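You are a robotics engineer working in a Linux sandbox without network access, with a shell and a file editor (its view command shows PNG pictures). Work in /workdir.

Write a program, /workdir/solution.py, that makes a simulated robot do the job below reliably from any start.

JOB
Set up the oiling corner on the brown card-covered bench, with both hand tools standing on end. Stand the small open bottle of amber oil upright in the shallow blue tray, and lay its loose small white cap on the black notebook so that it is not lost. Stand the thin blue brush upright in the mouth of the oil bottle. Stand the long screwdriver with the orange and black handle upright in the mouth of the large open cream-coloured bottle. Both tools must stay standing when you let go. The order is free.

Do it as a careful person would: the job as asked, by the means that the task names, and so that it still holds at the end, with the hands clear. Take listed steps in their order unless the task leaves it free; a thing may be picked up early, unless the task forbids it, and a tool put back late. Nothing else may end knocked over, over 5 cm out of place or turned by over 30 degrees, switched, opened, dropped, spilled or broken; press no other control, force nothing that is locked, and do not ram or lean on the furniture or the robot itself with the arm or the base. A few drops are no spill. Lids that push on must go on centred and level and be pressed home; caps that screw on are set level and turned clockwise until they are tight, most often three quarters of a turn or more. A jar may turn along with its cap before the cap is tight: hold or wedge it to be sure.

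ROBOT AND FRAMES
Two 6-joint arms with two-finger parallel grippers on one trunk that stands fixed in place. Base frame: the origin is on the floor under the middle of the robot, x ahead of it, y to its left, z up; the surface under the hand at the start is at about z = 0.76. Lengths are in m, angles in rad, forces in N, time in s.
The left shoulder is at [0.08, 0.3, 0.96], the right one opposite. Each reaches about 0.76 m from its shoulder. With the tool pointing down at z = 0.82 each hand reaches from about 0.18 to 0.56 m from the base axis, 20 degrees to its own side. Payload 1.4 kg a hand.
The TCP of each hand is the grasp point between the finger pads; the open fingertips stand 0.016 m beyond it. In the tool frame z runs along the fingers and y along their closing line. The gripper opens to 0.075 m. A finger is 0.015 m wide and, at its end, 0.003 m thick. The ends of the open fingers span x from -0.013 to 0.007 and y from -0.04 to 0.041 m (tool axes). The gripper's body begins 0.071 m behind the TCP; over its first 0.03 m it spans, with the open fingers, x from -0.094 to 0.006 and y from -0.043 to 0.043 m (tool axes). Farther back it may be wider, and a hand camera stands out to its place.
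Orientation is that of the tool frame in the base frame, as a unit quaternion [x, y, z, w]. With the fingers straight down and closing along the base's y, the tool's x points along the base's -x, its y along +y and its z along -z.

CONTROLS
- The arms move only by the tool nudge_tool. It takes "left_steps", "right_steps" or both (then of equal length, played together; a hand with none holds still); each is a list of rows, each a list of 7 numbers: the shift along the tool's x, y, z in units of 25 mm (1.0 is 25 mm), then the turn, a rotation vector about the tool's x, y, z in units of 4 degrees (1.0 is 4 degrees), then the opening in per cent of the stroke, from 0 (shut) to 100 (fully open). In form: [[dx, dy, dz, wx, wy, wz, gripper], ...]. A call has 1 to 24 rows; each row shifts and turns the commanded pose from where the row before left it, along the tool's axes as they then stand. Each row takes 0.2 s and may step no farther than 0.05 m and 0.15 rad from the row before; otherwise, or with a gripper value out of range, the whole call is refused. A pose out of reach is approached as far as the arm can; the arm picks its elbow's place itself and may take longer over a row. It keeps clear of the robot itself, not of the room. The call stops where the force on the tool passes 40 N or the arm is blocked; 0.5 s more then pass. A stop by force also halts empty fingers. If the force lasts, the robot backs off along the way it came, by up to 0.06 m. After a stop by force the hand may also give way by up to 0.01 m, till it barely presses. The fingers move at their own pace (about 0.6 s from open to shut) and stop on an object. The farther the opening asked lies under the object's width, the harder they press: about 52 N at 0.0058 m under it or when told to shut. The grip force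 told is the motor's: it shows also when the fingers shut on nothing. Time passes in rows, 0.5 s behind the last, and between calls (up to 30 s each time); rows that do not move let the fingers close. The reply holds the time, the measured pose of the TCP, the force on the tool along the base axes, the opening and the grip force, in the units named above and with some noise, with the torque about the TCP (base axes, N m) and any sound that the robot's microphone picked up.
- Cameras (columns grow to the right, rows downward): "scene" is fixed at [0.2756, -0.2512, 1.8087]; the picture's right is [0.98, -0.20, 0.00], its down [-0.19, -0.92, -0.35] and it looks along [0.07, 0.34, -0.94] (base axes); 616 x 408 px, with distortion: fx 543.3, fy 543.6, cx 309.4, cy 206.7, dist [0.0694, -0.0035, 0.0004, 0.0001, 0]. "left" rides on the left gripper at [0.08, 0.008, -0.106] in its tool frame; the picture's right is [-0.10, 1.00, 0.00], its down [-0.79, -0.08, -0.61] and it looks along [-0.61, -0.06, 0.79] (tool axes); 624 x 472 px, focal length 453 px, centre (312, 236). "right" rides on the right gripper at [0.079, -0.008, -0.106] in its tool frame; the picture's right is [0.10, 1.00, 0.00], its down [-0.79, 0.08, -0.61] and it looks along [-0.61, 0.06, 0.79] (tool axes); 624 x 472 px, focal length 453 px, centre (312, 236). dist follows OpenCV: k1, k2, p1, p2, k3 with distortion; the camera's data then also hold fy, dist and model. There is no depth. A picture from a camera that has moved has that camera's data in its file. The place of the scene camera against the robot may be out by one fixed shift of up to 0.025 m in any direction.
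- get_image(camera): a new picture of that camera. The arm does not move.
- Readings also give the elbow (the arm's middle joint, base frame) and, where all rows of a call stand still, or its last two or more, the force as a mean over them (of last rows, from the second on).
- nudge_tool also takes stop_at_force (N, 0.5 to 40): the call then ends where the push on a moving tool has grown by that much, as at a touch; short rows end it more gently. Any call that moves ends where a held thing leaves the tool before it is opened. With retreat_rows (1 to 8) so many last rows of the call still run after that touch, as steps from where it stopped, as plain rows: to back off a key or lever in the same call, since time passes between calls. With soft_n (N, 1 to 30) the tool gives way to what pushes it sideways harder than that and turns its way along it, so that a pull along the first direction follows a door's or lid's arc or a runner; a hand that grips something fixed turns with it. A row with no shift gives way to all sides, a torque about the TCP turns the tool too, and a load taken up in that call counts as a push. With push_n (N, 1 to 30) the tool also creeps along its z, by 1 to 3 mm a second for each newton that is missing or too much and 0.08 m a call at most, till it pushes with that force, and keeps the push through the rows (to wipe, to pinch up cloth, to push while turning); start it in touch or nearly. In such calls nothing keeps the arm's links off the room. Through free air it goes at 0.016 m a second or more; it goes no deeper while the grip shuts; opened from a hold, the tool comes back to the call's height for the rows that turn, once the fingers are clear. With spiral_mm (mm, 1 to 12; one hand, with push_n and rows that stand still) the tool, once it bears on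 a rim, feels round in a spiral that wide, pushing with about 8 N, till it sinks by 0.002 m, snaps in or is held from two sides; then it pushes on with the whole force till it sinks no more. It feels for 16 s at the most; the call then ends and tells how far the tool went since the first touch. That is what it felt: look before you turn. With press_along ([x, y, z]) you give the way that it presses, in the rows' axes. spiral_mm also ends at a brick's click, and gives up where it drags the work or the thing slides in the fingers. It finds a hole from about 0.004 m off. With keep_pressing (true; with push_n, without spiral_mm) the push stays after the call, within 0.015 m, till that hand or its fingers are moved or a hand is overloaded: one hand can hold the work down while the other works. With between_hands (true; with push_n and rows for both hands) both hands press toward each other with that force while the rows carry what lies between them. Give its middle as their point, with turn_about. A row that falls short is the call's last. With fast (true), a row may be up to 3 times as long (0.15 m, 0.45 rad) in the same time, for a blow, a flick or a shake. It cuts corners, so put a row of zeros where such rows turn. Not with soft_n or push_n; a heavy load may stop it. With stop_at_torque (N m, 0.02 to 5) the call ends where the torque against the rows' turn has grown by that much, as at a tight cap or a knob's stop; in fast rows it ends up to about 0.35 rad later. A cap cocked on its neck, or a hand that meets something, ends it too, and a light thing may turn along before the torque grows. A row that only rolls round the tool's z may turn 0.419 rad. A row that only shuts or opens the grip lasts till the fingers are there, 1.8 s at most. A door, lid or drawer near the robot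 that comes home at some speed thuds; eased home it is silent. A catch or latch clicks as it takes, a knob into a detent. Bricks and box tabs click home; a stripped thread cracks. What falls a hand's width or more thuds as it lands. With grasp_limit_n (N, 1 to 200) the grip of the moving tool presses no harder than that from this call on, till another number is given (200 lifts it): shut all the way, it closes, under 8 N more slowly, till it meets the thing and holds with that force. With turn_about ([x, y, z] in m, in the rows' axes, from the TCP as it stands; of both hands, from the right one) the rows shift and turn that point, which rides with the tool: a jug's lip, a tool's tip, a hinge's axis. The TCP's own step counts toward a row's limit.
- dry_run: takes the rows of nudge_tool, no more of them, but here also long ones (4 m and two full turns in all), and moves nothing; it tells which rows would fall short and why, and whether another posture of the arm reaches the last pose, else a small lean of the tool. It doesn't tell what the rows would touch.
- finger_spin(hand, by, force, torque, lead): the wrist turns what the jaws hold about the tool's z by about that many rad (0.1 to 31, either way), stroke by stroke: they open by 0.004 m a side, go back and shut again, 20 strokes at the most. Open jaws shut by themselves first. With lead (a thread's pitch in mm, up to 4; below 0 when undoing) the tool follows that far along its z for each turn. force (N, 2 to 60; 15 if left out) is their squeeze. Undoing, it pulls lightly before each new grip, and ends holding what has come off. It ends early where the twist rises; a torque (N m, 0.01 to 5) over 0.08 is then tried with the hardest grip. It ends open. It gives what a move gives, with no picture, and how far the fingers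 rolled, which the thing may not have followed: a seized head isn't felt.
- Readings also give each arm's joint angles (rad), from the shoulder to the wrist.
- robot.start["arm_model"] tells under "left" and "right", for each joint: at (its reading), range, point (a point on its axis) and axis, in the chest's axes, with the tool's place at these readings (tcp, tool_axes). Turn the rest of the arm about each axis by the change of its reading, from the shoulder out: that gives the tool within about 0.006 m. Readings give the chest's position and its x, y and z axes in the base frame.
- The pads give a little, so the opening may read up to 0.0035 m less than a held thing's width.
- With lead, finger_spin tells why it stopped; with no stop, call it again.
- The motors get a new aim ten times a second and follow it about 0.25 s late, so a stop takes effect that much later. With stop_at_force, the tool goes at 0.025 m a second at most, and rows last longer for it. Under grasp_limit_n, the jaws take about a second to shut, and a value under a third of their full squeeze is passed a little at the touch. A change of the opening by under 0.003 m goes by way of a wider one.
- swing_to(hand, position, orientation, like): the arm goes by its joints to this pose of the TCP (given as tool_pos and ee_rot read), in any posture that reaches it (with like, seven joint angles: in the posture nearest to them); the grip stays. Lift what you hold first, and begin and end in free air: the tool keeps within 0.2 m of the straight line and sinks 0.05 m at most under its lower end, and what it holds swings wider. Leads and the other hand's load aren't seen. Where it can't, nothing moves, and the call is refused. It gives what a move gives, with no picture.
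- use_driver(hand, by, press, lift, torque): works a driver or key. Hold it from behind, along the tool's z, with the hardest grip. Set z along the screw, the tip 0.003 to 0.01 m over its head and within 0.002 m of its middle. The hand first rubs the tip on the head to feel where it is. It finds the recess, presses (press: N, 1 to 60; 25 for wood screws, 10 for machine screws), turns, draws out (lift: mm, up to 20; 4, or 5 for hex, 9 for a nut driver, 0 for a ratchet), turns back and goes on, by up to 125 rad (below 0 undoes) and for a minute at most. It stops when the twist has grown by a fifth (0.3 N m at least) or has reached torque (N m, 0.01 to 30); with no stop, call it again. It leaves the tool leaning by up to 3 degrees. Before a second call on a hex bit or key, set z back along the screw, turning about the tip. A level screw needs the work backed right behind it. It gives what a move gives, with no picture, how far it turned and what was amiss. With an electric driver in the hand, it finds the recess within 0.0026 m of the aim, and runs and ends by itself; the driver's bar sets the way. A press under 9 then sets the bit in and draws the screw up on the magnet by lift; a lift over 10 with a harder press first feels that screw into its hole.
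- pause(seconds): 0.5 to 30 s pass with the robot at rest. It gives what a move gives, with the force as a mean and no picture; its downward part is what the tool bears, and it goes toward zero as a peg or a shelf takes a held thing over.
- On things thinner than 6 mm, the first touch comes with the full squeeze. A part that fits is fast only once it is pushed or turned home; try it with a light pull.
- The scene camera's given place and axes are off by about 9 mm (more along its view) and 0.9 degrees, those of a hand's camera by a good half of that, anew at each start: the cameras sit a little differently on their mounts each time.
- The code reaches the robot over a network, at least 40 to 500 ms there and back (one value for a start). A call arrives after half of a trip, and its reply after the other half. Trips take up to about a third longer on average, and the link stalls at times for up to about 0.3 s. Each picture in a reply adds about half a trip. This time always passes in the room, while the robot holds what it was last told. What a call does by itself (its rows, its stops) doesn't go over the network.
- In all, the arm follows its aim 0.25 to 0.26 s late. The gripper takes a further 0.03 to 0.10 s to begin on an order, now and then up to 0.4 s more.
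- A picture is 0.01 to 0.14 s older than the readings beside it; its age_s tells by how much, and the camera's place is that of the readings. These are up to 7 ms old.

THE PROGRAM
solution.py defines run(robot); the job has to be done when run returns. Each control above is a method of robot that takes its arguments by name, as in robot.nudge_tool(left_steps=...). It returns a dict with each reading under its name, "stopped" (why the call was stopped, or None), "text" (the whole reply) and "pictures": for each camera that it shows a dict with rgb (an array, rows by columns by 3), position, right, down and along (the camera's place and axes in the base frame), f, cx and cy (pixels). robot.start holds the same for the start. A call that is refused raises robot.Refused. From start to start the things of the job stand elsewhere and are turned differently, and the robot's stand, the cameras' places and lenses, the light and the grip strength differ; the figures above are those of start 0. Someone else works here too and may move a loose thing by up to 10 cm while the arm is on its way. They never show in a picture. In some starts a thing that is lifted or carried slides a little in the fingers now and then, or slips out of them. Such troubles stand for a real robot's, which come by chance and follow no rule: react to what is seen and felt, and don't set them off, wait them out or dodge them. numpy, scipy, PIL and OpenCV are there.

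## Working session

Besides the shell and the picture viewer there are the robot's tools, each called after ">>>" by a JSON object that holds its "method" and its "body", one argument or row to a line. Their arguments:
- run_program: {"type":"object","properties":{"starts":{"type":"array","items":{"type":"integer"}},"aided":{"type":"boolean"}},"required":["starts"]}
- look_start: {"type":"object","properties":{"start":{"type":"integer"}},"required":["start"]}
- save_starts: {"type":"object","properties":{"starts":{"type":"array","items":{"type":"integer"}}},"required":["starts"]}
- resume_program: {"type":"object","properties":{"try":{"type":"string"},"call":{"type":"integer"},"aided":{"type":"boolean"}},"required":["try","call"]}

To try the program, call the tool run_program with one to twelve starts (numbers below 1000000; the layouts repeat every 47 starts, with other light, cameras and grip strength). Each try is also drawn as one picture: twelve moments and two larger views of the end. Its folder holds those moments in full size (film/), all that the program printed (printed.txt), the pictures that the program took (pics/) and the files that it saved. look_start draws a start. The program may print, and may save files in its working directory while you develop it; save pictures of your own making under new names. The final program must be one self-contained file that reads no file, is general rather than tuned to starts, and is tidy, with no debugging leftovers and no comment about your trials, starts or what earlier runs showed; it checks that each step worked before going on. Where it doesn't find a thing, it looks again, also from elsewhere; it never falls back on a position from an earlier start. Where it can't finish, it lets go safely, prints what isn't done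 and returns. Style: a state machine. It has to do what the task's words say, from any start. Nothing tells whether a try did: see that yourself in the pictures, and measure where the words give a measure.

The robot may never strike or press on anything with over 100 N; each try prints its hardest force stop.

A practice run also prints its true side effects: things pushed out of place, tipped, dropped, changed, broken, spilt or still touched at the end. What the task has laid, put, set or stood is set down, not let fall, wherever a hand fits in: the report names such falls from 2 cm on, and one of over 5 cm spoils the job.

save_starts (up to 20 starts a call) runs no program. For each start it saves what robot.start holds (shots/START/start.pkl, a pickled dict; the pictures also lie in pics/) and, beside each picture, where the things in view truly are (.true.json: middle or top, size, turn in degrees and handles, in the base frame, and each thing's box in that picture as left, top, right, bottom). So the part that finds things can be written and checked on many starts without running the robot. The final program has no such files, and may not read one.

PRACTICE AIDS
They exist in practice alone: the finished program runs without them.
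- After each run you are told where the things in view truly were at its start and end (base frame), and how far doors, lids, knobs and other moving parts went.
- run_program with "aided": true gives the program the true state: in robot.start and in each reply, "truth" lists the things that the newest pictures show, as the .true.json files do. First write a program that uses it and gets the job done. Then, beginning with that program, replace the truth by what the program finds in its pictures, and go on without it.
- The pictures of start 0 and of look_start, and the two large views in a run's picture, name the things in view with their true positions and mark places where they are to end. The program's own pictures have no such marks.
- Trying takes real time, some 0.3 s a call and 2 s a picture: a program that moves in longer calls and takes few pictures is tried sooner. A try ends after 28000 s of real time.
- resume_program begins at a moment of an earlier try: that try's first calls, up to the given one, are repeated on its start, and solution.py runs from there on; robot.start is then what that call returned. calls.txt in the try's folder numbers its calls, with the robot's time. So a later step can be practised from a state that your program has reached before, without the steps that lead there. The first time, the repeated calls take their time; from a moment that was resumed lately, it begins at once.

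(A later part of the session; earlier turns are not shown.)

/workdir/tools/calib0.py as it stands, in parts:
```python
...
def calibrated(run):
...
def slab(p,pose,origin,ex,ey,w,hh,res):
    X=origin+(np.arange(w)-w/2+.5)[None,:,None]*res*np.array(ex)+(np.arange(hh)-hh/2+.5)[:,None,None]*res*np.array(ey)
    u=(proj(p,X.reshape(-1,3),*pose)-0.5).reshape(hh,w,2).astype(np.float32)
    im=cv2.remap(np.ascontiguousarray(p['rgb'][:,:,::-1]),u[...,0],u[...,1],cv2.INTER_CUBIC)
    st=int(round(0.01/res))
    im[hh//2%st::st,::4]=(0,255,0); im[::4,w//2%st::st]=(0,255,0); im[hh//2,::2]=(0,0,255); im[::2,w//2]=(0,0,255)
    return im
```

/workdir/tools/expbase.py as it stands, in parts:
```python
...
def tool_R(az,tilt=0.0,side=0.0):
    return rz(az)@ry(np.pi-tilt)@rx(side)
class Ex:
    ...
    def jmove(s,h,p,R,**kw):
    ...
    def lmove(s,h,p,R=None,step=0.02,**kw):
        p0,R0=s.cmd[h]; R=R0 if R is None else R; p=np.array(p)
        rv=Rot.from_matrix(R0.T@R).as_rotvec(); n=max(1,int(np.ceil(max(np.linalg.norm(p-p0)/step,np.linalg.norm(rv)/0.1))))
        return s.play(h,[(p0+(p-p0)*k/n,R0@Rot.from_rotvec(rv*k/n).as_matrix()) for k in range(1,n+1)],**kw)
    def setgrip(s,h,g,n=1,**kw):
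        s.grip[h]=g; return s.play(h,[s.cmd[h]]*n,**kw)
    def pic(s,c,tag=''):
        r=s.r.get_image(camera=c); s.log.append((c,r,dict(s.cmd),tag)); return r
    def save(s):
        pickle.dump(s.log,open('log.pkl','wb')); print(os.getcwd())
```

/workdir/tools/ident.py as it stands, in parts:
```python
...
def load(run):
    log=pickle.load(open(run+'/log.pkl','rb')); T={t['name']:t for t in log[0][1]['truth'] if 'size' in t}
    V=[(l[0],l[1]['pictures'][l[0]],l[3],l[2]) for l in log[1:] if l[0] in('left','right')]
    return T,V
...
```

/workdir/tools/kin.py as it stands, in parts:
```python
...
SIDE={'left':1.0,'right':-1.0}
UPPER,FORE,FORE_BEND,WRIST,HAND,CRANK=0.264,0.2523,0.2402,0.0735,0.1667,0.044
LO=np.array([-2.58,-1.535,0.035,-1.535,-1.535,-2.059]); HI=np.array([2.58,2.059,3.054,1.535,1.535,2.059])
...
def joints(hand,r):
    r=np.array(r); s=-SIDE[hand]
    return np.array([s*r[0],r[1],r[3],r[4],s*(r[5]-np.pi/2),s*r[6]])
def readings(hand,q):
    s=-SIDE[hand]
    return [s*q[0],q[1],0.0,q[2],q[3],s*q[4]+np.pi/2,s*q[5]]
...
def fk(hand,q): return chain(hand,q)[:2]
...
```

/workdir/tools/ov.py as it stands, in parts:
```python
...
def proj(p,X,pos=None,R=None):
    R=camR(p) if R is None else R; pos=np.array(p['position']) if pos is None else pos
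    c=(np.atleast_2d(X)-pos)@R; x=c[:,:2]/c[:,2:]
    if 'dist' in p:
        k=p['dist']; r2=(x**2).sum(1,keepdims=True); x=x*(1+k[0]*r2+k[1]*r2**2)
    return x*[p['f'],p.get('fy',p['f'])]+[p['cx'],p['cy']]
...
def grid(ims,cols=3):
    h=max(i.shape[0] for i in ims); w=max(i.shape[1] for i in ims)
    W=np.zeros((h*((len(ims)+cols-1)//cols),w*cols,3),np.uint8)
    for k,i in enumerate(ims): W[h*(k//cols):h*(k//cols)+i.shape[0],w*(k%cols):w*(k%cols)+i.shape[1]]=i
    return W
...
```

View /workdir/viz/a.png

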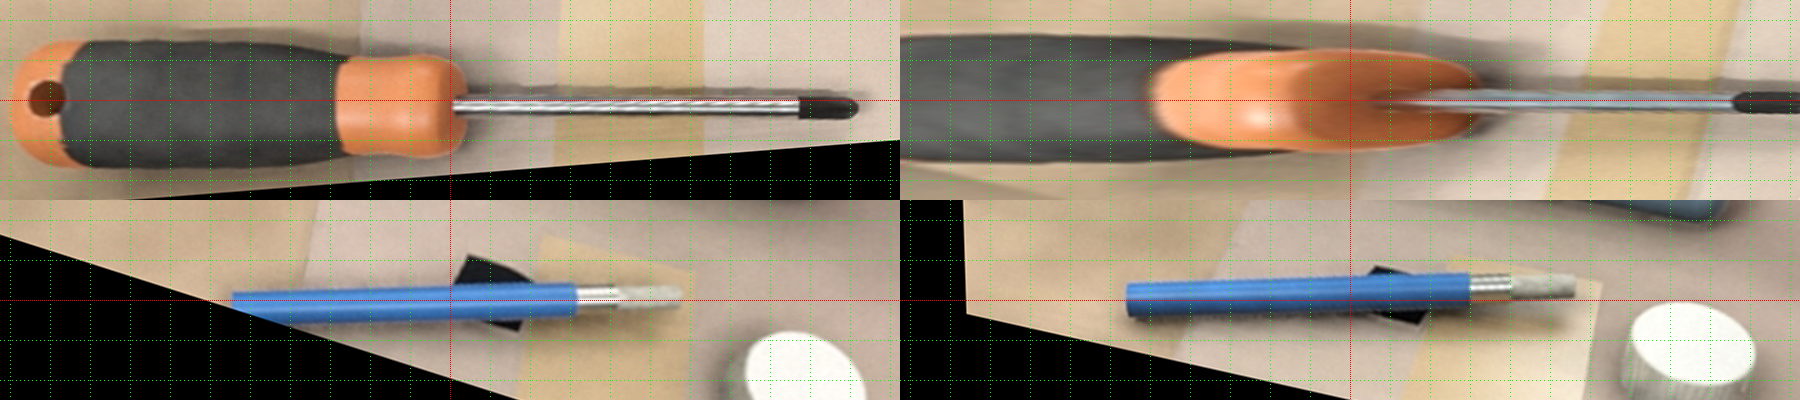

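View /workdir/viz/b.png

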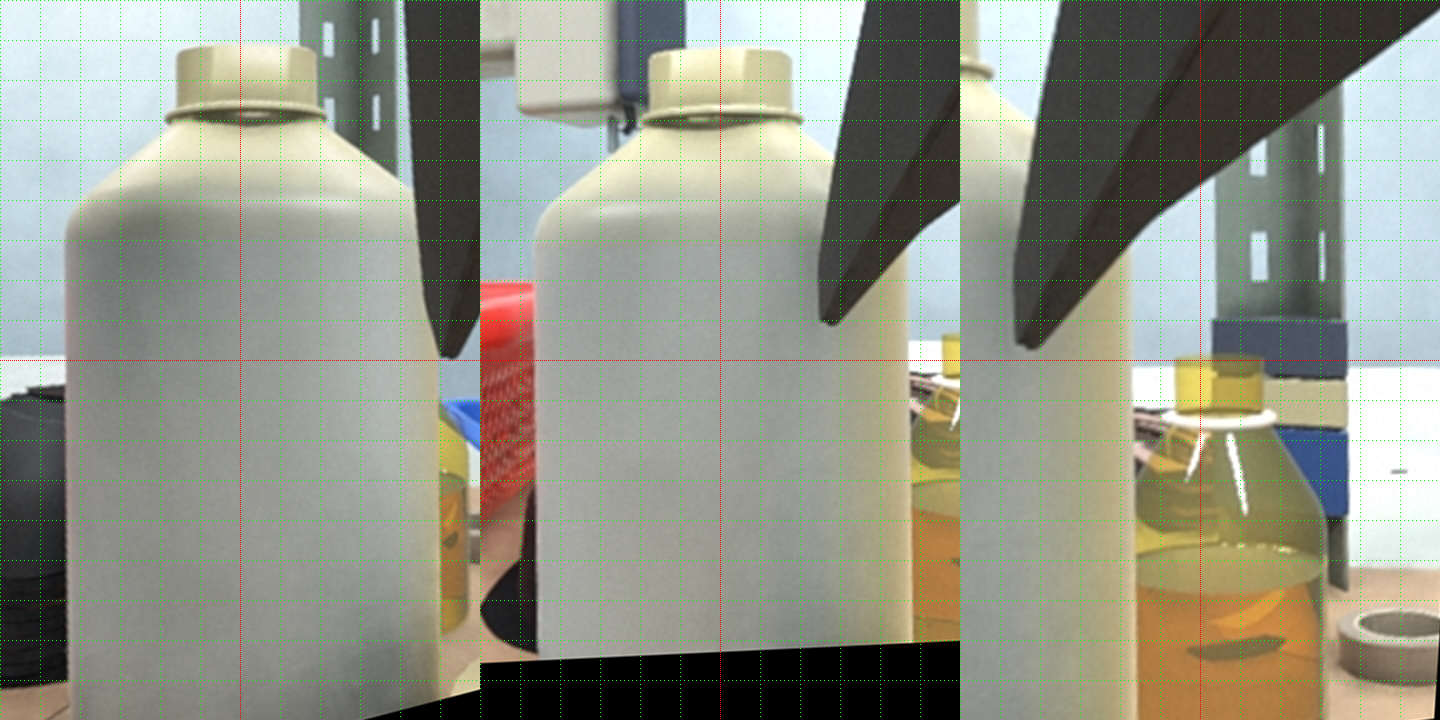

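View /workdir/viz/c.png

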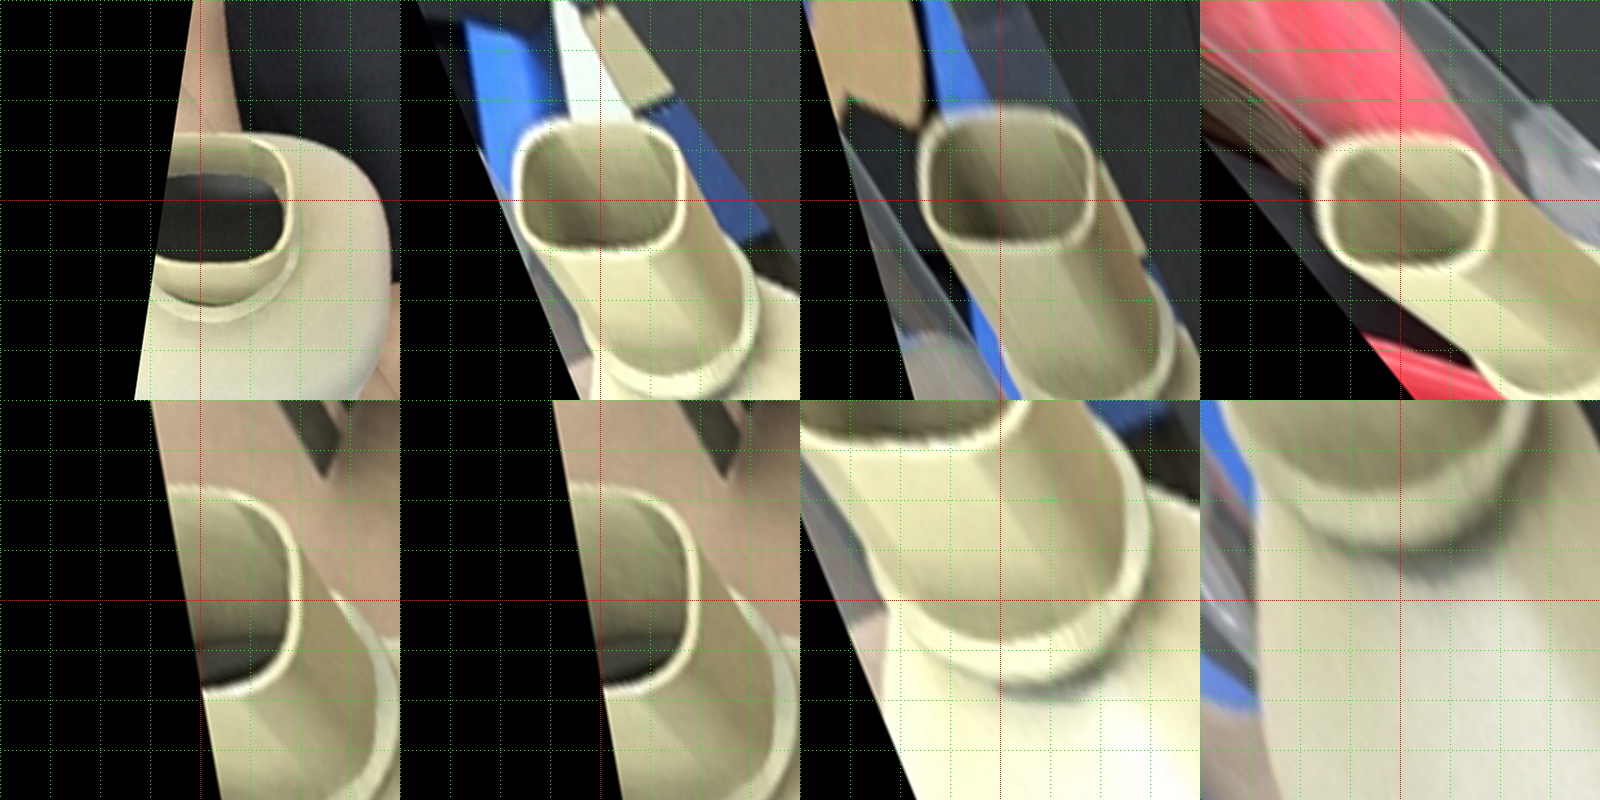

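```bash
cd /workdir/tools
cat > m2.py <<'E'
from edge import *
import json
def ortho(p,z,x0,x1,y0,y1,res):
    xs=np.arange(x1,x0,-res); ys=np.arange(y1,y0,-res)
    X=np.stack(np.broadcast_arrays(xs[:,None],ys[None,:],z),-1)
    u=(proj(p,X.reshape(-1,3))-.5).reshape(len(xs),len(ys),2).astype(np.float32)
    return cv2.remap(np.ascontiguousarray(p['rgb'][:,:,::-1]),u[...,0],u[...,1],cv2.INTER_CUBIC)
if __name__=='__main__':
    for s in range(39):
        for f in('scene','left','right'):
            for t in json.load(open(f'../shots/{s}/pics/000_{f}.true.json'))['things']:
                if t['name']=='water bottle' or (t['name']=='lid' and t['centre'][2]>.9):
                    tr=[x for x in json.load(open(f'../shots/{s}/pics/000_scene.true.json'))['things'] if x['name']=='bobbin tray'][0]['centre']
                    if s<9: print(s,f,{k:v for k,v in t.items() if k!='box'},tr)
    ims=[]
    for s,z in((3,.76),(8,.76),(21,.76),(9,.893),(16,.893),(21,.893)):
        p=pickle.load(open(f'../shots/{s}/start.pkl','rb'))['pictures']['scene']
        im=ortho(p,z,-0.1,0.95,-0.65,0.55,0.002) if z<.8 else ortho(p,z,-0.15,0.35,-0.65,0.55,0.002)
        im[25::50,::3]=(0,255,0); im[::3,25::50]=(0,255,0); ims.append(im)
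    cv2.imwrite('../viz/a.png',np.vstack([grid(ims[:3]),grid(ims[3:])]))
E
python3 m2.py
```

```text
(no output)
```

View /workdir/viz/a.png

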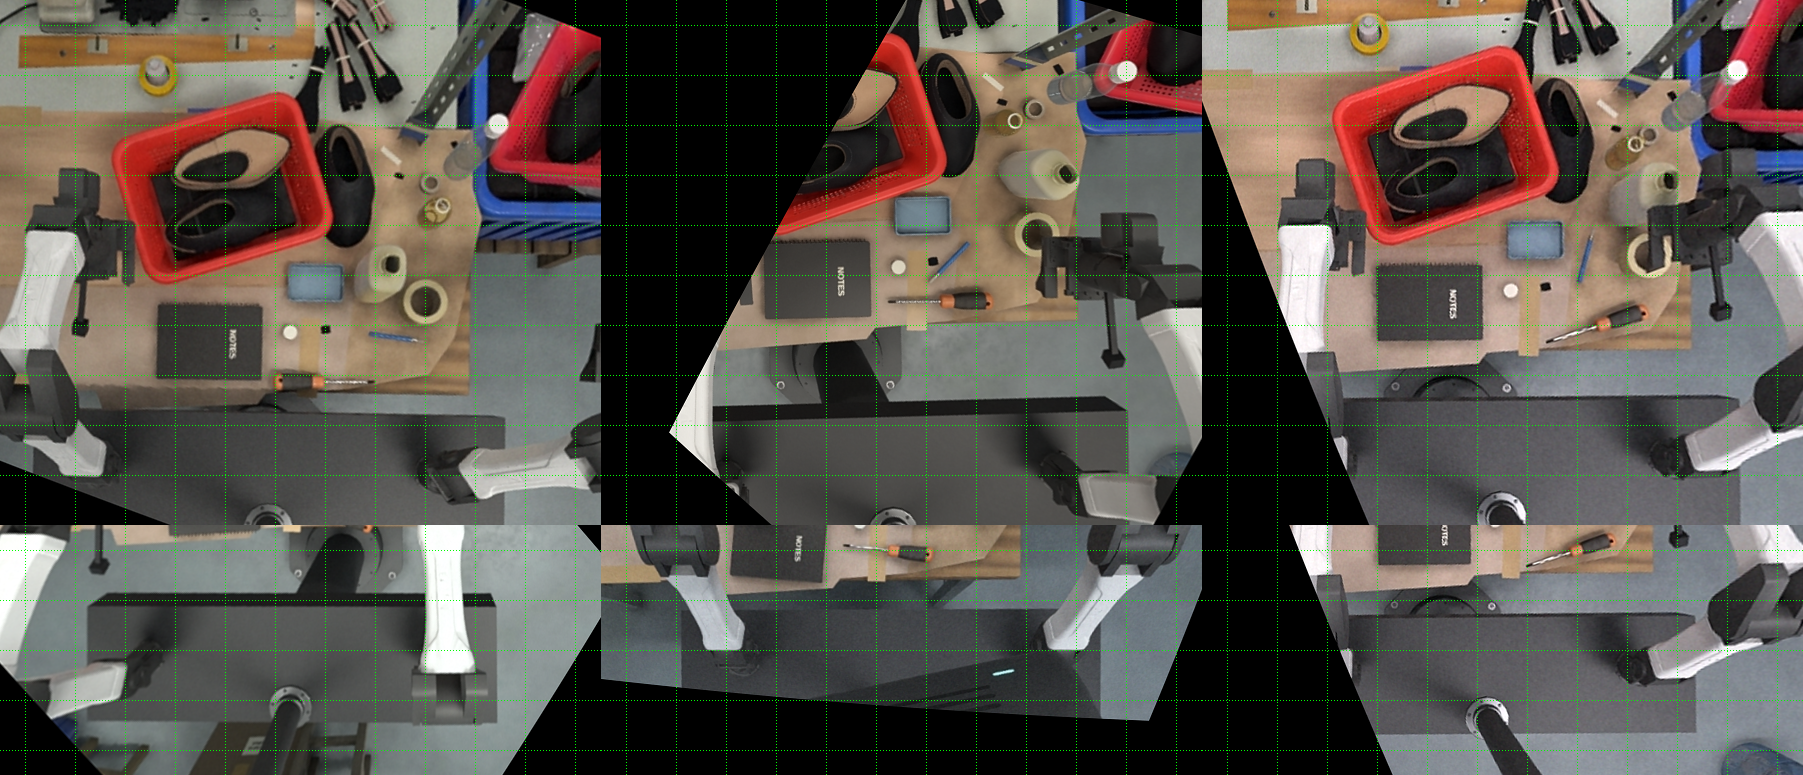

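```bash
cd /workdir
cat > tools/e3.py <<'E'
def run(robot):
    e=Ex(robot); d=np.radians
    try:
        e.lmove('right',[0.36,-0.3,1.0]); e.lmove('left',[0.3,0.3,1.0])
        for p,az,t in (([0.52,-0.2,1.0],10,20),([0.55,-0.2,0.99],-30,20),([0.52,-0.22,0.98],40,15)):
            e.jmove('right',p,tool_R(d(az),d(t))); e.pic('right',dict(e.last))
        e.jmove('right',[0.33,-0.12,1.02],tool_R(0)); e.jmove('right',[0.32,-0.08,0.92],tool_R(0))
        e.jmove('left',[0.32,0.16,1.0],tool_R(d(-90),d(68))); e.pic('left',dict(e.last))
        e.jmove('left',[0.32,0.0,0.92],tool_R(d(-90),d(68))); e.pic('left',dict(e.last))
        e.jmove('left',[0.32,0.16,1.0],tool_R(d(-90),d(68)))
        e.jmove('right',[0.32,-0.12,0.92],tool_R(d(90))); e.pic('left',dict(e.last))
        e.jmove('left',[0.32,-0.02,0.91],tool_R(d(-90),d(75)))
        e.setgrip('right',40); e.pic('left',dict(e.last))
        e.setgrip('right',0); e.pic('left',dict(e.last))
    finally: e.save()
E
cat tools/kin.py tools/expbase.py tools/expcol.py tools/e3.py > solution.py
```

```text
(no output)
```

>>> {"method": "run_program", "body": {
  "starts": [0]
}}

```text
start 0: the program ran to its end; ended at 28 s after 20 calls; force stops 0; side effects: none; picture: runs/006_start0/film.png
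truly, at the start (base frame, m): small oil bottle middle [0.551, -0.172, 0.809], turned -110.0 degrees; bobbin tray middle [0.42, 0.01, 0.769], turned 90.0 degrees; small lint brush middle [0.319, -0.022, 0.767], turned 71.0 degrees; cross screwdriver middle [0.25, -0.02, 0.777], turned 90.0 degrees; large glue bottle middle [0.458, -0.124, 0.846], turned 98.0 degrees; lid middle [0.32, 0.06, 0.768], turned 90.0 degrees; tally book middle [0.267, 0.268, 0.768], turned -172.0 degrees; masking tape roll middle [0.382, -0.2, 0.782], turned 90.0 degrees; shoe upper middle [0.528, 0.211, 0.829], its own corners [[0.536, 0.293, 0.813], [0.472, 0.272, 0.814], [0.517, 0.112, 0.813], [0.594, 0.137, 0.811]], 100% lying open; shoe upper middle [0.527, 0.211, 0.826], its own corners [[0.536, 0.293, 0.811], [0.472, 0.272, 0.81], [0.517, 0.112, 0.81], [0.593, 0.137, 0.809]], 100% lying open; shoe upper middle [0.527, 0.211, 0.824], its own corners [[0.536, 0.293, 0.807], [0.472, 0.272, 0.808], [0.517, 0.112, 0.807], [0.593, 0.137, 0.807]], 100% lying open; shoe upper middle [0.527, 0.211, 0.821], its own corners [[0.536, 0.293, 0.805], [0.472, 0.272, 0.805], [0.517, 0.112, 0.804], [0.593, 0.137, 0.804]], 100% lying open; shoe upper middle [0.528, 0.211, 0.818], its own corners [[0.536, 0.293, 0.802], [0.472, 0.272, 0.802], [0.518, 0.112, 0.802], [0.593, 0.137, 0.802]], 100% lying open; shoe upper middle [0.528, 0.211, 0.816], its own corners [[0.536, 0.293, 0.8], [0.473, 0.272, 0.8], [0.518, 0.112, 0.8], [0.593, 0.137, 0.8]], 100% lying open; red basket middle [0.577, 0.196, 0.814], turned 108.0 degrees; black insole board pack middle [0.577, 0.196, 0.782], turned 108.0 degrees
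truly, at the end (base frame, m): small oil bottle middle [0.551, -0.172, 0.809], turned -110.0 degrees; bobbin tray middle [0.42, 0.01, 0.769], turned 90.0 degrees; small lint brush middle [0.319, -0.022, 0.767], turned 71.0 degrees; cross screwdriver middle [0.25, -0.02, 0.777], turned 90.0 degrees; large glue bottle middle [0.458, -0.124, 0.846], turned 98.0 degrees; tally book middle [0.267, 0.268, 0.768], turned -172.0 degrees; masking tape roll middle [0.382, -0.2, 0.782], turned 90.0 degrees; shoe upper middle [0.528, 0.211, 0.829], its own corners [[0.536, 0.293, 0.813], [0.472, 0.272, 0.814], [0.517, 0.112, 0.813], [0.594, 0.137, 0.811]], 100% lying open; shoe upper middle [0.527, 0.211, 0.826], its own corners [[0.536, 0.293, 0.811], [0.472, 0.272, 0.81], [0.517, 0.112, 0.81], [0.593, 0.137, 0.809]], 100% lying open; shoe upper middle [0.527, 0.211, 0.824], its own corners [[0.536, 0.293, 0.807], [0.472, 0.272, 0.808], [0.517, 0.112, 0.807], [0.593, 0.137, 0.807]], 100% lying open; shoe upper middle [0.527, 0.211, 0.821], its own corners [[0.536, 0.293, 0.805], [0.472, 0.272, 0.805], [0.517, 0.112, 0.804], [0.593, 0.137, 0.804]], 100% lying open; shoe upper middle [0.528, 0.211, 0.818], its own corners [[0.536, 0.293, 0.802], [0.472, 0.272, 0.802], [0.518, 0.112, 0.802], [0.593, 0.137, 0.802]], 100% lying open; shoe upper middle [0.528, 0.211, 0.816], its own corners [[0.536, 0.293, 0.8], [0.473, 0.272, 0.8], [0.518, 0.112, 0.8], [0.593, 0.137, 0.8]], 100% lying open; shoe upper middle [0.632, -0.039, 0.783], its own corners [[0.711, -0.064, 0.762], [0.704, 0.002, 0.762], [0.538, -0.009, 0.763], [0.546, -0.088, 0.763]], 95% lying open; shoe upper middle [0.634, -0.039, 0.785], its own corners [[0.712, -0.064, 0.764], [0.705, 0.002, 0.764], [0.539, -0.009, 0.766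], [0.548, -0.088, 0.766]], 97% lying open; shoe upper middle [0.635, -0.039, 0.788], its own corners [[0.713, -0.064, 0.766], [0.706, 0.002, 0.766], [0.54, -0.009, 0.77], [0.549, -0.089, 0.769]], 96% lying open
unreachable [0.55, -0.2, 0.99] None
unreachable [0.33, -0.12, 1.02] [0.5205 0.3701 1.2249 1.5466 0.     0.5205]
/workdir/runs/006_start0
```

```bash
cd /workdir/tools; cat > m3.py <<'E'
from calib0 import *
C=calibrated('../runs/005_start0')
log=pickle.load(open('../runs/006_start0/log.pkl','rb'))[1:]
ims=[]
for i,(c,r,cmd,rd) in enumerate(log[3:]):
    p=r['pictures'][c]; pose=C['left'][0](p)
    pr,Rr=fk('right',joints('right',rd['right_joint angles']))
    mc=np.array([0.08,-0.0078,-0.1071]); mR=np.array([[ 0.0984,0.9951,-0.0001],[-0.7873,0.0778,-0.6117],[-0.6087,0.0603,0.7911]]).T
    M=Rr@mR; pc,Rc=C['right'][0]({'position':pr+Rr@mc,'right':M[:,0],'down':M[:,1],'along':M[:,2]})
    Rt=Rc@C['right'][2].T; pt=pc-Rt@C['right'][1]
    ex=-Rt[:,0] if i<2 else Rt[:,1]
    if i in(0,2): ims.append(slab(p,pose,pt-Rt[:,2]*0.1,ex,Rt[:,2],560,560,0.0005))
    elif i==1: ims.append(slab(p,pose,pt+Rt[:,1]*0.0375-Rt[:,2]*0.03,ex,Rt[:,2],560,560,0.0002))
    else: ims.append(slab(p,pose,pt-Rt[:,2]*0.03,ex,Rt[:,2],560,560,0.0002))
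ims.append(np.ascontiguousarray(log[2][1]['pictures']['right']['rgb'][:,60:620,::-1]))
cv2.imwrite('../viz/a.png',grid(ims,3))
E
python3 m3.py
```

```text
(no output)
```

View /workdir/viz/a.png

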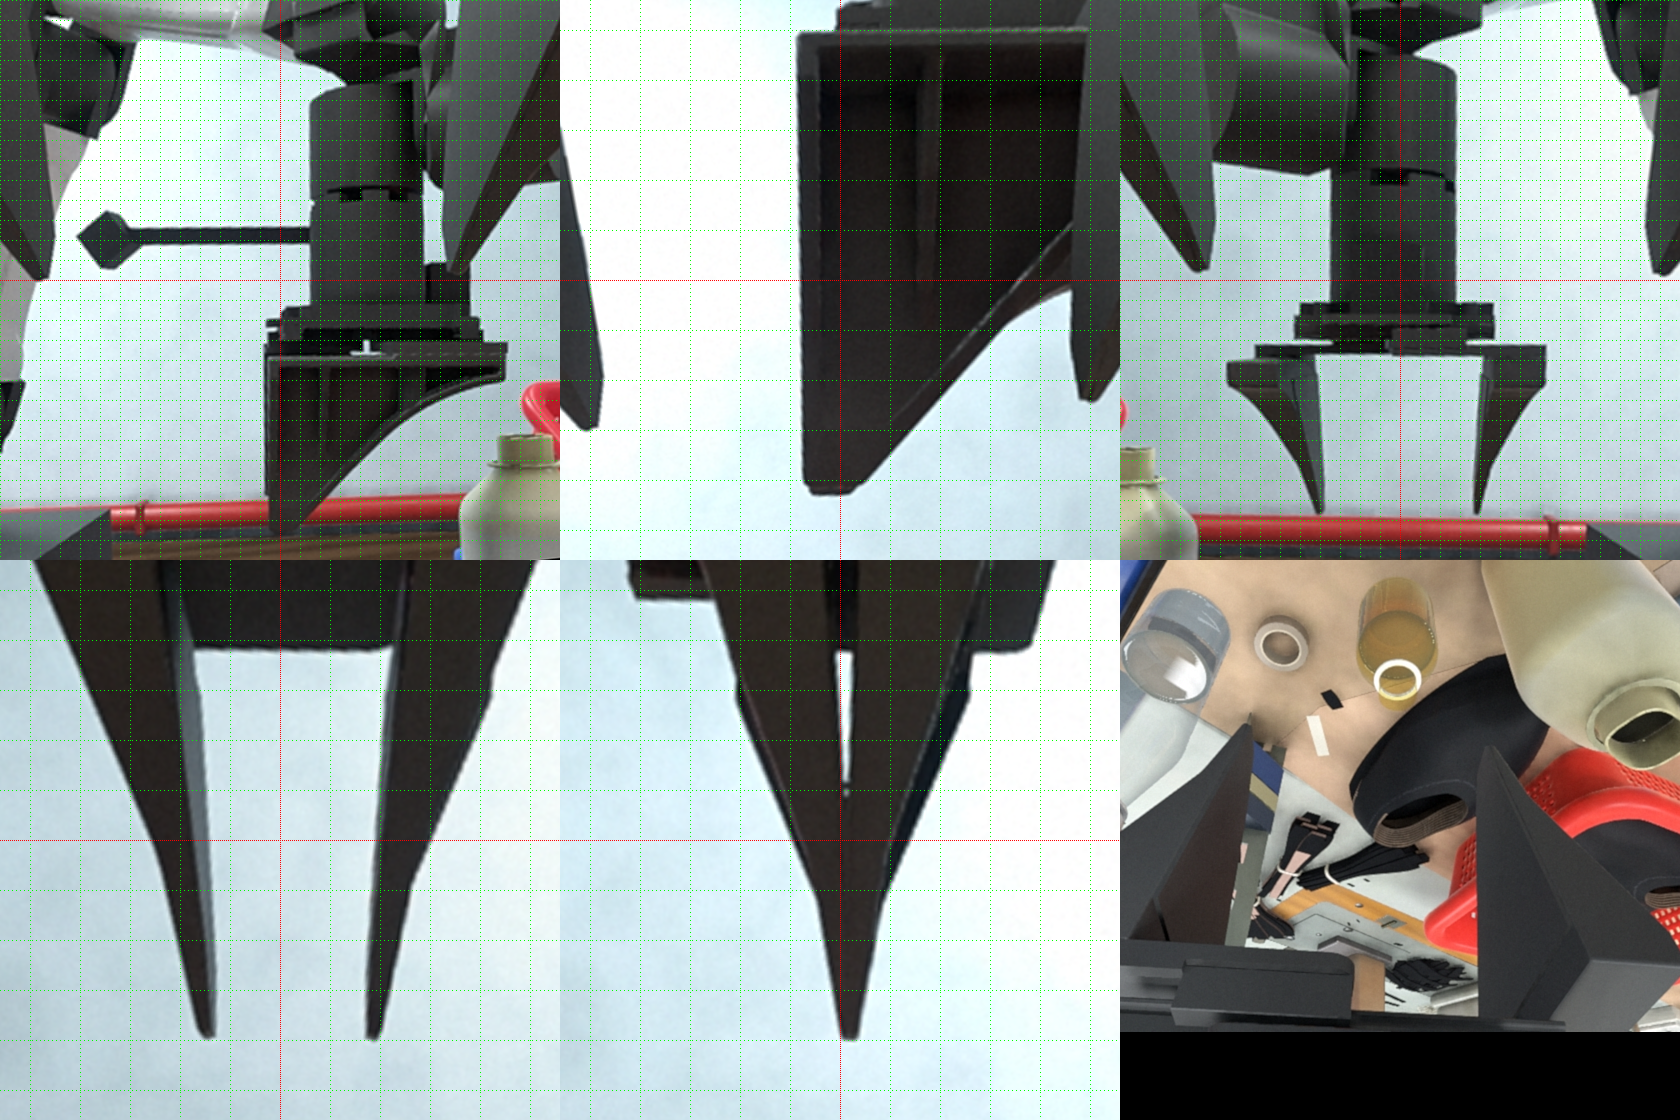

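```bash
cd /workdir/tools
cat > vk.py <<'E'
import numpy as np,json
from scipy.spatial.transform import Rotation as Rot
from kin import SIDE,UPPER,FORE,FORE_BEND,WRIST,HAND,CRANK,LO,HI
def rot(axis,a):
    a=np.asarray(a,float); M=np.zeros(a.shape+(3,3)); i,j=(axis+1)%3,(axis+2)%3
    M[...,axis,axis]=1; M[...,i,i]=M[...,j,j]=np.cos(a); M[...,j,i]=np.sin(a); M[...,i,j]=-np.sin(a); return M
def vik(h,p,R):
    d=p-R[...,2]*HAND-R[...,0]*CRANK-[0.06,0.3*SIDE[h],0.96]; q0=np.arctan2(d[...,1],d[...,0]); M=rot(2,-q0)@R
    q4=np.arcsin(np.clip(-M[...,1,2],-1,1)); pitch=np.arctan2(M[...,0,2],M[...,2,2])%(2*np.pi); q5=np.arctan2(M[...,1,0],M[...,1,1])
    u=np.hypot(d[...,0],d[...,1])-0.02-WRIST*np.sin(pitch); v=d[...,2]-WRIST*np.cos(pitch)
    c=(u*u+v*v-UPPER**2-FORE**2)/(2*UPPER*FORE); e=np.arccos(np.clip(c,-1,1)); q1=np.arctan2(u,v)-np.arctan2(FORE*np.sin(e),UPPER+FORE*np.cos(e)); q2=e+FORE_BEND
    return np.stack([q0,q1,q2,pitch-q1-q2,q4,q5],-1)
LO2=LO.copy(); LO2[2]=FORE_BEND+0.25
def vmargin(q): return np.minimum(q-LO2,HI-q).min(-1)
def hand_spheres(w):
    F=np.array([[.002,-.008,.005,.004],[-.014,-.01,.005,.004],[-.002,-.028,.009,.007],[-.028,-.026,.009,.006],[-.008,-.052,.016,.013],[-.045,-.05,.015,.013],[-.085,-.068,.014,.016]])
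    S=[[x,s*(w/2+t),z,r] for x,z,r,t in F for s in(-1,1)]
    S+=[[x,y,-.084,.017] for x in(-.008,-.044,-.08) for y in(-.03,0,.03)]+[[-.044,0,-.115,.033],[-.044,0,-.145,.033],[-.044,0,-.175,.034],[.088,0,-.121,.016],[.06,0,-.121,.008],[.04,0,-.121,.008],[.02,0,-.121,.008]]
    return np.array(S)
def vspheres(h,q,w):
    R1=rot(2,q[...,0]); sh=np.array([0.06,0.3*SIDE[h],0.96])+R1[...,0]*0.02
    el=sh+(R1@rot(1,q[...,1]))[...,2]*UPPER; w1=el+(R1@rot(1,q[...,1]+q[...,2]-FORE_BEND))[...,2]*FORE
    R4=R1@rot(1,q[...,1:4].sum(-1)); w2=w1+R4[...,2]*WRIST; R=R4@rot(0,q[...,4])@rot(2,q[...,5]); p=w2+R[...,2]*HAND+R[...,0]*CRANK
    H=hand_spheres(w); C=p[...,None,:]+H[:,:3]@np.swapaxes(R,-1,-2)
    A=np.stack([w2-R4[...,0]*0.065,w2-R4[...,0]*0.04+(w1-w2)*0.5,w1]+[el+(w1-el)*t for t in(0,.25,.5,.75)],-2)
    return np.concatenate([C,A],-2),np.r_[H[:,3],.04,.04,.045,.055,.05,.045,.04]
def vclear(C,r,B):
    best=np.full(C.shape[:-2],1.0)
    for c,s,yaw,rad in B:
        d=np.abs((C-c)@rot(2,yaw))-np.array(s)/2; dxy=np.linalg.norm(np.maximum(d[...,:2]+rad,0),axis=-1)-rad
        best=np.minimum(best,(np.hypot(np.maximum(dxy,0),np.maximum(d[...,2],0))-r).min(-1))
    return best
def layout(s):
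    T={t['name']:t for t in json.load(open(f'/workdir/shots/{s}/pics/000_scene.true.json'))['things'] if 'size' in t and not(t['name']=='lid' and t['centre'][2]>.9)}
    tr=np.array(T['bobbin tray']['centre'])*[1,1,0]; g=T['large glue bottle']; gc=np.array(g['centre'])*[1,1,0]; bk=T['tally book']
    B=[((0.06,0,0.868),(0.24,0.82,0.05),0,0),((0.5,0,0.66),(2,2,0.19),0,0),((0,0,1.4),(0.06,0.06,1),0,.03),(tr+[.157,.186,.814],(.36,.28,.107),np.radians(108),.03),
       (tr+[.25,-.295,.86],(.065,.065,.186),0,.032),(tr+[.31,-.22,1.2],(.06,.08,.9),0,0),(tr+[.22,-.05,.79],(.24,.09,.07),0,.04),(tr+[-.038,-.21,.782],(.086,.086,.045),0,.043),
       (gc+[0,0,.83],(.088,.07,.14),np.radians(g['yaw']),.02),(gc+[0,0,.85],(.04,.04,.164),0,.02),(bk['centre'],bk['size'],np.radians(bk['yaw']),0)]
    return T,B
def held_frame(d,e,case,al):
    al=np.asarray(al)[...,None]; z=np.cos(al)*d+np.sin(al)*e; x=case*(np.sin(al)*d-np.cos(al)*e)
    return np.stack([x,np.cross(z,x),z],-1)
E
cat > feas.py <<'E'
from vk import *
down=np.array([0,0,-1.]); psi=np.radians(np.arange(-180,180,5)); E=np.stack([np.cos(psi),np.sin(psi),0*psi],1)
def score(h,P,R,w,B):
    q=vik(h,P,R); return vmargin(q),vclear(*vspheres(h,q,w),B)
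def comb(m,c): return np.minimum(m/0.1,c/0.01)
for s in range(39):
    T,B=layout(s); line='%2d'%s
    for n,gx,L,tgt,zend,w in(('cross screwdriver',-.055,.157,'large glue bottle',0.985,0.055),('small lint brush',-.045,.1,'bobbin tray',0.872,0.03)):
        t=T[n]; d=rot(2,np.radians(t['yaw']))[:,0]; G=np.array(t['centre'])+d*gx; best={}
        M=np.array(T[tgt]['centre']); ztop=0.932 if L>.12 else 0.861
        for h in SIDE:
          for case in(1,-1):
            for al in np.radians(np.arange(50,111,5)):
                for gam in(0,-.15,.15):
                    R=held_frame(d,Rot.from_rotvec(d*gam).apply(down),case,al); g=np.array([0,0,0.006 if L>.12 else 0.012])
                    sp=min(comb(*score(h,G-R@g+[0,0,dz],R,w,B)) for dz in(0,0.06))
                    if sp<=0: continue
                    Ri=held_frame(down,E,case,al)
                    si=np.min([comb(*score(h,np.r_[M[:2],z]-Ri@g,Ri,w,B)) for z in(zend,ztop+L+0.015)],0)
                    v=min(sp,si.max())-abs(gam)*2
                    if v>best.get((h,case),(0,))[0]: best[(h,case)]=(v,np.degrees(al),np.degrees(psi[si.argmax()]))
        line+=' | %4d '%t['yaw']+' '.join(('%s%s%.1f/%3d/%4d'%(h[0],' BA'[c],*best[(h,c)]) if (h,c) in best else '-') for h in SIDE for c in(1,-1))
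    o=np.array(T['small oil bottle']['centre']); tr=np.array(T['bobbin tray']['centre']); best=(0,0,0,'n')
    for h in SIDE:
      for tilt in np.radians(np.arange(-40,81,10)):
        R=rot(2,psi)@rot(1,np.pi-tilt)
        sp=np.min([comb(*score(h,np.r_[o[:2],z]+0*E,R,0.06,B)) for z in(0.845,0.9)],0); si=np.min([comb(*score(h,np.r_[tr[:2],z]+0*E,R,0.06,B)) for z in(0.845,0.9)],0)
        v=min(sp.max(),si.max())
        if v>best[0]: best=(v,np.degrees(tilt),np.degrees(psi[sp.argmax()]),h[0])
    print(line,'| oil %.1f/%d/%d%s'%best)
E
time python3 feas.py
```

```text
 0 |   90 lB2.0/100/ -75 - - rA2.0/ 75/ -40 |   71 lB2.4/ 85/  14 - - rA2.5/ 70/ -25 | oil 2.2/20/10r
 1 |  -89 - - rB2.9/ 85/  29 - | -173 - - - - | oil 1.3/70/75r
 2 |  -91 - - rB0.7/ 80/  55 - |  107 - - - rA1.2/ 80/ -29 | oil 3.1/70/75r
 3 |  -89 - - - - |  -97 - lA1.5/ 65/  20 rB1.8/ 85/ -20 rA0.2/ 85/ -35 | oil 3.8/59/35r
 4 |  107 lB3.0/ 90/ -29 - rB2.6/ 65/  25 rA2.2/ 70/  80 |  119 - - rB1.9/ 85/ -14 rA1.8/ 65/ -29 | oil 3.8/40/45r
 5 |  -81 - - rB3.1/ 85/  40 - |  -83 - lA2.0/ 59/  20 rB2.4/ 85/ -20 rA1.5/ 75/ -40 | oil 1.0/29/29r
 6 |   90 lB3.0/100/ -14 - rB2.4/ 59/ -10 rA2.8/ 59/  80 | -101 - lA1.2/ 50/  20 rB1.1/ 65/ -14 - | oil 3.8/59/70r
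 7 |  103 lB3.0/100/ -45 - rB2.1/ 65/  20 rA1.9/ 75/  75 |  -98 lB1.5/ 65/   0 lA2.4/ 70/  29 rB2.0/ 85/   5 - | oil 2.5/59/-45r
 8 |   90 - - rB3.0/ 80/ -40 rA2.1/ 75/ -65 |  134 - - rB1.9/ 85/ -29 rA0.5/ 85/ -45 | oil 0.1/70/-50r
 9 |   75 lB2.8/100/ -50 - - rA1.2/ 80/ -55 |   15 lB1.8/ 65/   5 lA1.8/ 50/  29 - rA2.0/ 59/ -29 | oil 0.0/0/0n
10 |   78 lB0.7/110/ -10 - rB2.1/ 85/  40 rA2.7/ 70/ -55 |  161 - - - - | oil 1.3/-40/-105r
11 |  -85 - - rB2.9/ 85/  45 rA1.4/ 80/ -55 |  -70 - lA2.0/ 55/  20 rB2.5/ 85/ -20 rA2.3/ 70/ -40 | oil 4.0/59/65r
12 |  -98 - - rB1.0/ 70/ -25 - |  -94 - lA2.4/ 70/  25 rB2.5/ 80/  -5 - | oil 4.0/59/65r
13 |   93 lB2.9/ 95/  -5 - rB2.2/ 59/  14 rA2.7/ 65/  85 | -126 lB2.4/ 85/   0 lA1.9/ 75/  29 rB1.3/ 90/ -14 - | oil 4.5/59/80r
14 |   90 lB3.0/100/ -29 - rB2.4/ 59/   0 rA2.5/ 70/  75 |  -61 - lA2.4/ 70/  29 rB2.5/ 80/   0 rA2.4/ 70/ -35 | oil 0.0/0/0n
15 |  -94 - - rB2.9/ 85/ -14 - |   98 - - rB2.1/ 85/ -10 rA2.4/ 70/ -35 | oil 3.4/59/65r
16 |   82 lB3.1/ 90/ -25 - - rA2.2/ 75/ -50 |  -90 - lA2.4/ 70/  29 rB2.5/ 80/   0 - | oil 0.0/0/0n
17 |   94 - - rB2.9/ 85/ -20 rA2.7/ 70/ -50 |  -43 - lA2.0/ 59/  20 rB2.3/ 80/  -5 rA2.1/ 65/ -40 | oil 3.8/59/40r
18 |  100 lB0.9/110/ -25 - rB1.5/ 65/  20 rA1.4/ 50/  70 |  107 - - - rA1.9/ 75/ -40 | oil 4.9/59/65r
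19 |   86 lB1.0/110/ -25 - rB0.6/ 95/  10 rA0.9/ 80/ -50 |   73 - - rB1.4/ 55/ -10 rA2.5/ 75/ -40 | oil 1.6/10/29r
20 |  -88 - - rB2.9/ 85/  29 - |   92 - - rB1.6/ 85/  10 rA2.5/ 70/ -40 | oil 5.0/59/55r
21 |  108 - - rB2.5/ 95/ -25 rA2.3/ 75/  70 |  -16 - lA1.9/ 55/  20 - rA2.3/ 75/ -40 | oil 0.3/29/-14r
22 |  -94 - - rB1.8/ 80/ -20 - |   -4 lB0.7/ 80/ -40 - - rA0.5/ 85/ -35 | oil 4.3/59/40r
23 |  107 lB2.2/100/ -85 - rB2.9/ 90/  59 rA2.8/ 70/ -45 |   86 - - - rA0.5/ 85/ -35 | oil 4.0/59/29r
24 |   93 lB3.1/ 85/ -14 - - rA2.7/ 65/  85 |   50 lB1.8/ 85/   0 lA1.5/ 75/  29 - rA2.3/ 75/ -29 | oil 1.5/29/25r
25 |  -98 - - rB2.9/ 85/ -14 - |  -86 - lA1.9/ 70/  29 rB2.5/ 85/  10 rA0.7/ 80/ -40 | oil 0.0/0/0n
26 |   78 lB2.9/110/ -10 - rB1.7/ 55/  45 rA2.9/ 70/ -55 |  102 - - rB0.5/ 59/   0 rA0.2/ 70/ -40 | oil 3.3/70/70r
27 |   82 - - rB2.8/ 80/ -14 rA1.2/ 75/ -59 |    1 lB0.3/ 59/   5 lA1.2/ 50/  25 - rA2.3/ 75/ -40 | oil 0.0/0/0n
28 |  -87 - - rB3.1/ 85/   0 - |  -67 - lA2.4/ 70/  29 rB2.5/ 80/   0 rA0.6/ 85/ -29 | oil 0.8/80/75r
29 | -105 - - rB2.9/ 85/ -25 - |   90 - - rB1.2/ 90/  80 rA2.4/ 70/ -40 | oil 0.4/50/-50r
30 |  -82 - - rB2.9/ 85/   0 rA0.1/ 85/ -50 |   89 - - rB0.7/ 75/ -10 rA2.4/ 70/ -35 | oil 3.2/70/75r
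31 |  109 lB3.1/ 90/ -40 - rB2.7/ 70/ -29 rA2.9/ 70/  80 |   -9 - - - - | oil 5.0/59/45r
32 |   98 - - rB3.1/ 85/ -29 rA0.5/ 75/  70 |   78 - - rB1.3/ 85/ -29 rA2.4/ 70/ -45 | oil 4.5/59/55r
33 |   90 lB3.1/ 95/ -45 - rB1.3/ 55/  10 rA1.1/ 75/ -55 |  118 - - rB0.9/ 59/  20 rA0.8/ 80/ -35 | oil 0.8/80/-40r
34 |   78 lB2.2/105/ -80 - rB1.6/ 65/ -10 rA2.7/ 70/  80 |   98 - - rB1.0/ 90/ -25 rA2.3/ 75/ -35 | oil 4.0/59/59r
35 |  101 lB2.9/110/ -10 - rB3.1/ 85/  40 rA2.9/ 70/ -55 |  -37 - lA2.0/ 59/  20 rB2.0/ 70/  -5 rA2.2/ 70/ -40 | oil 3.0/-40/-110r
36 |   89 lB2.5/105/   0 - - rA2.3/ 75/ -50 |   92 lB2.5/ 85/   0 - - rA2.4/ 70/ -29 | oil 0.0/0/0n
37 |  -80 - - rB3.1/ 90/ -14 - |  -41 - lA2.3/ 75/  29 rB2.4/ 85/ -10 rA2.3/ 75/ -35 | oil 0.0/40/-25r
38 | -106 - - rB2.9/ 85/ -14 - |   78 - - rB0.9/ 90/ -25 rA1.8/ 75/ -40 | oil 3.7/59/59r
real	0m36.224s
user	0m36.012s
sys	0m0.076s
```

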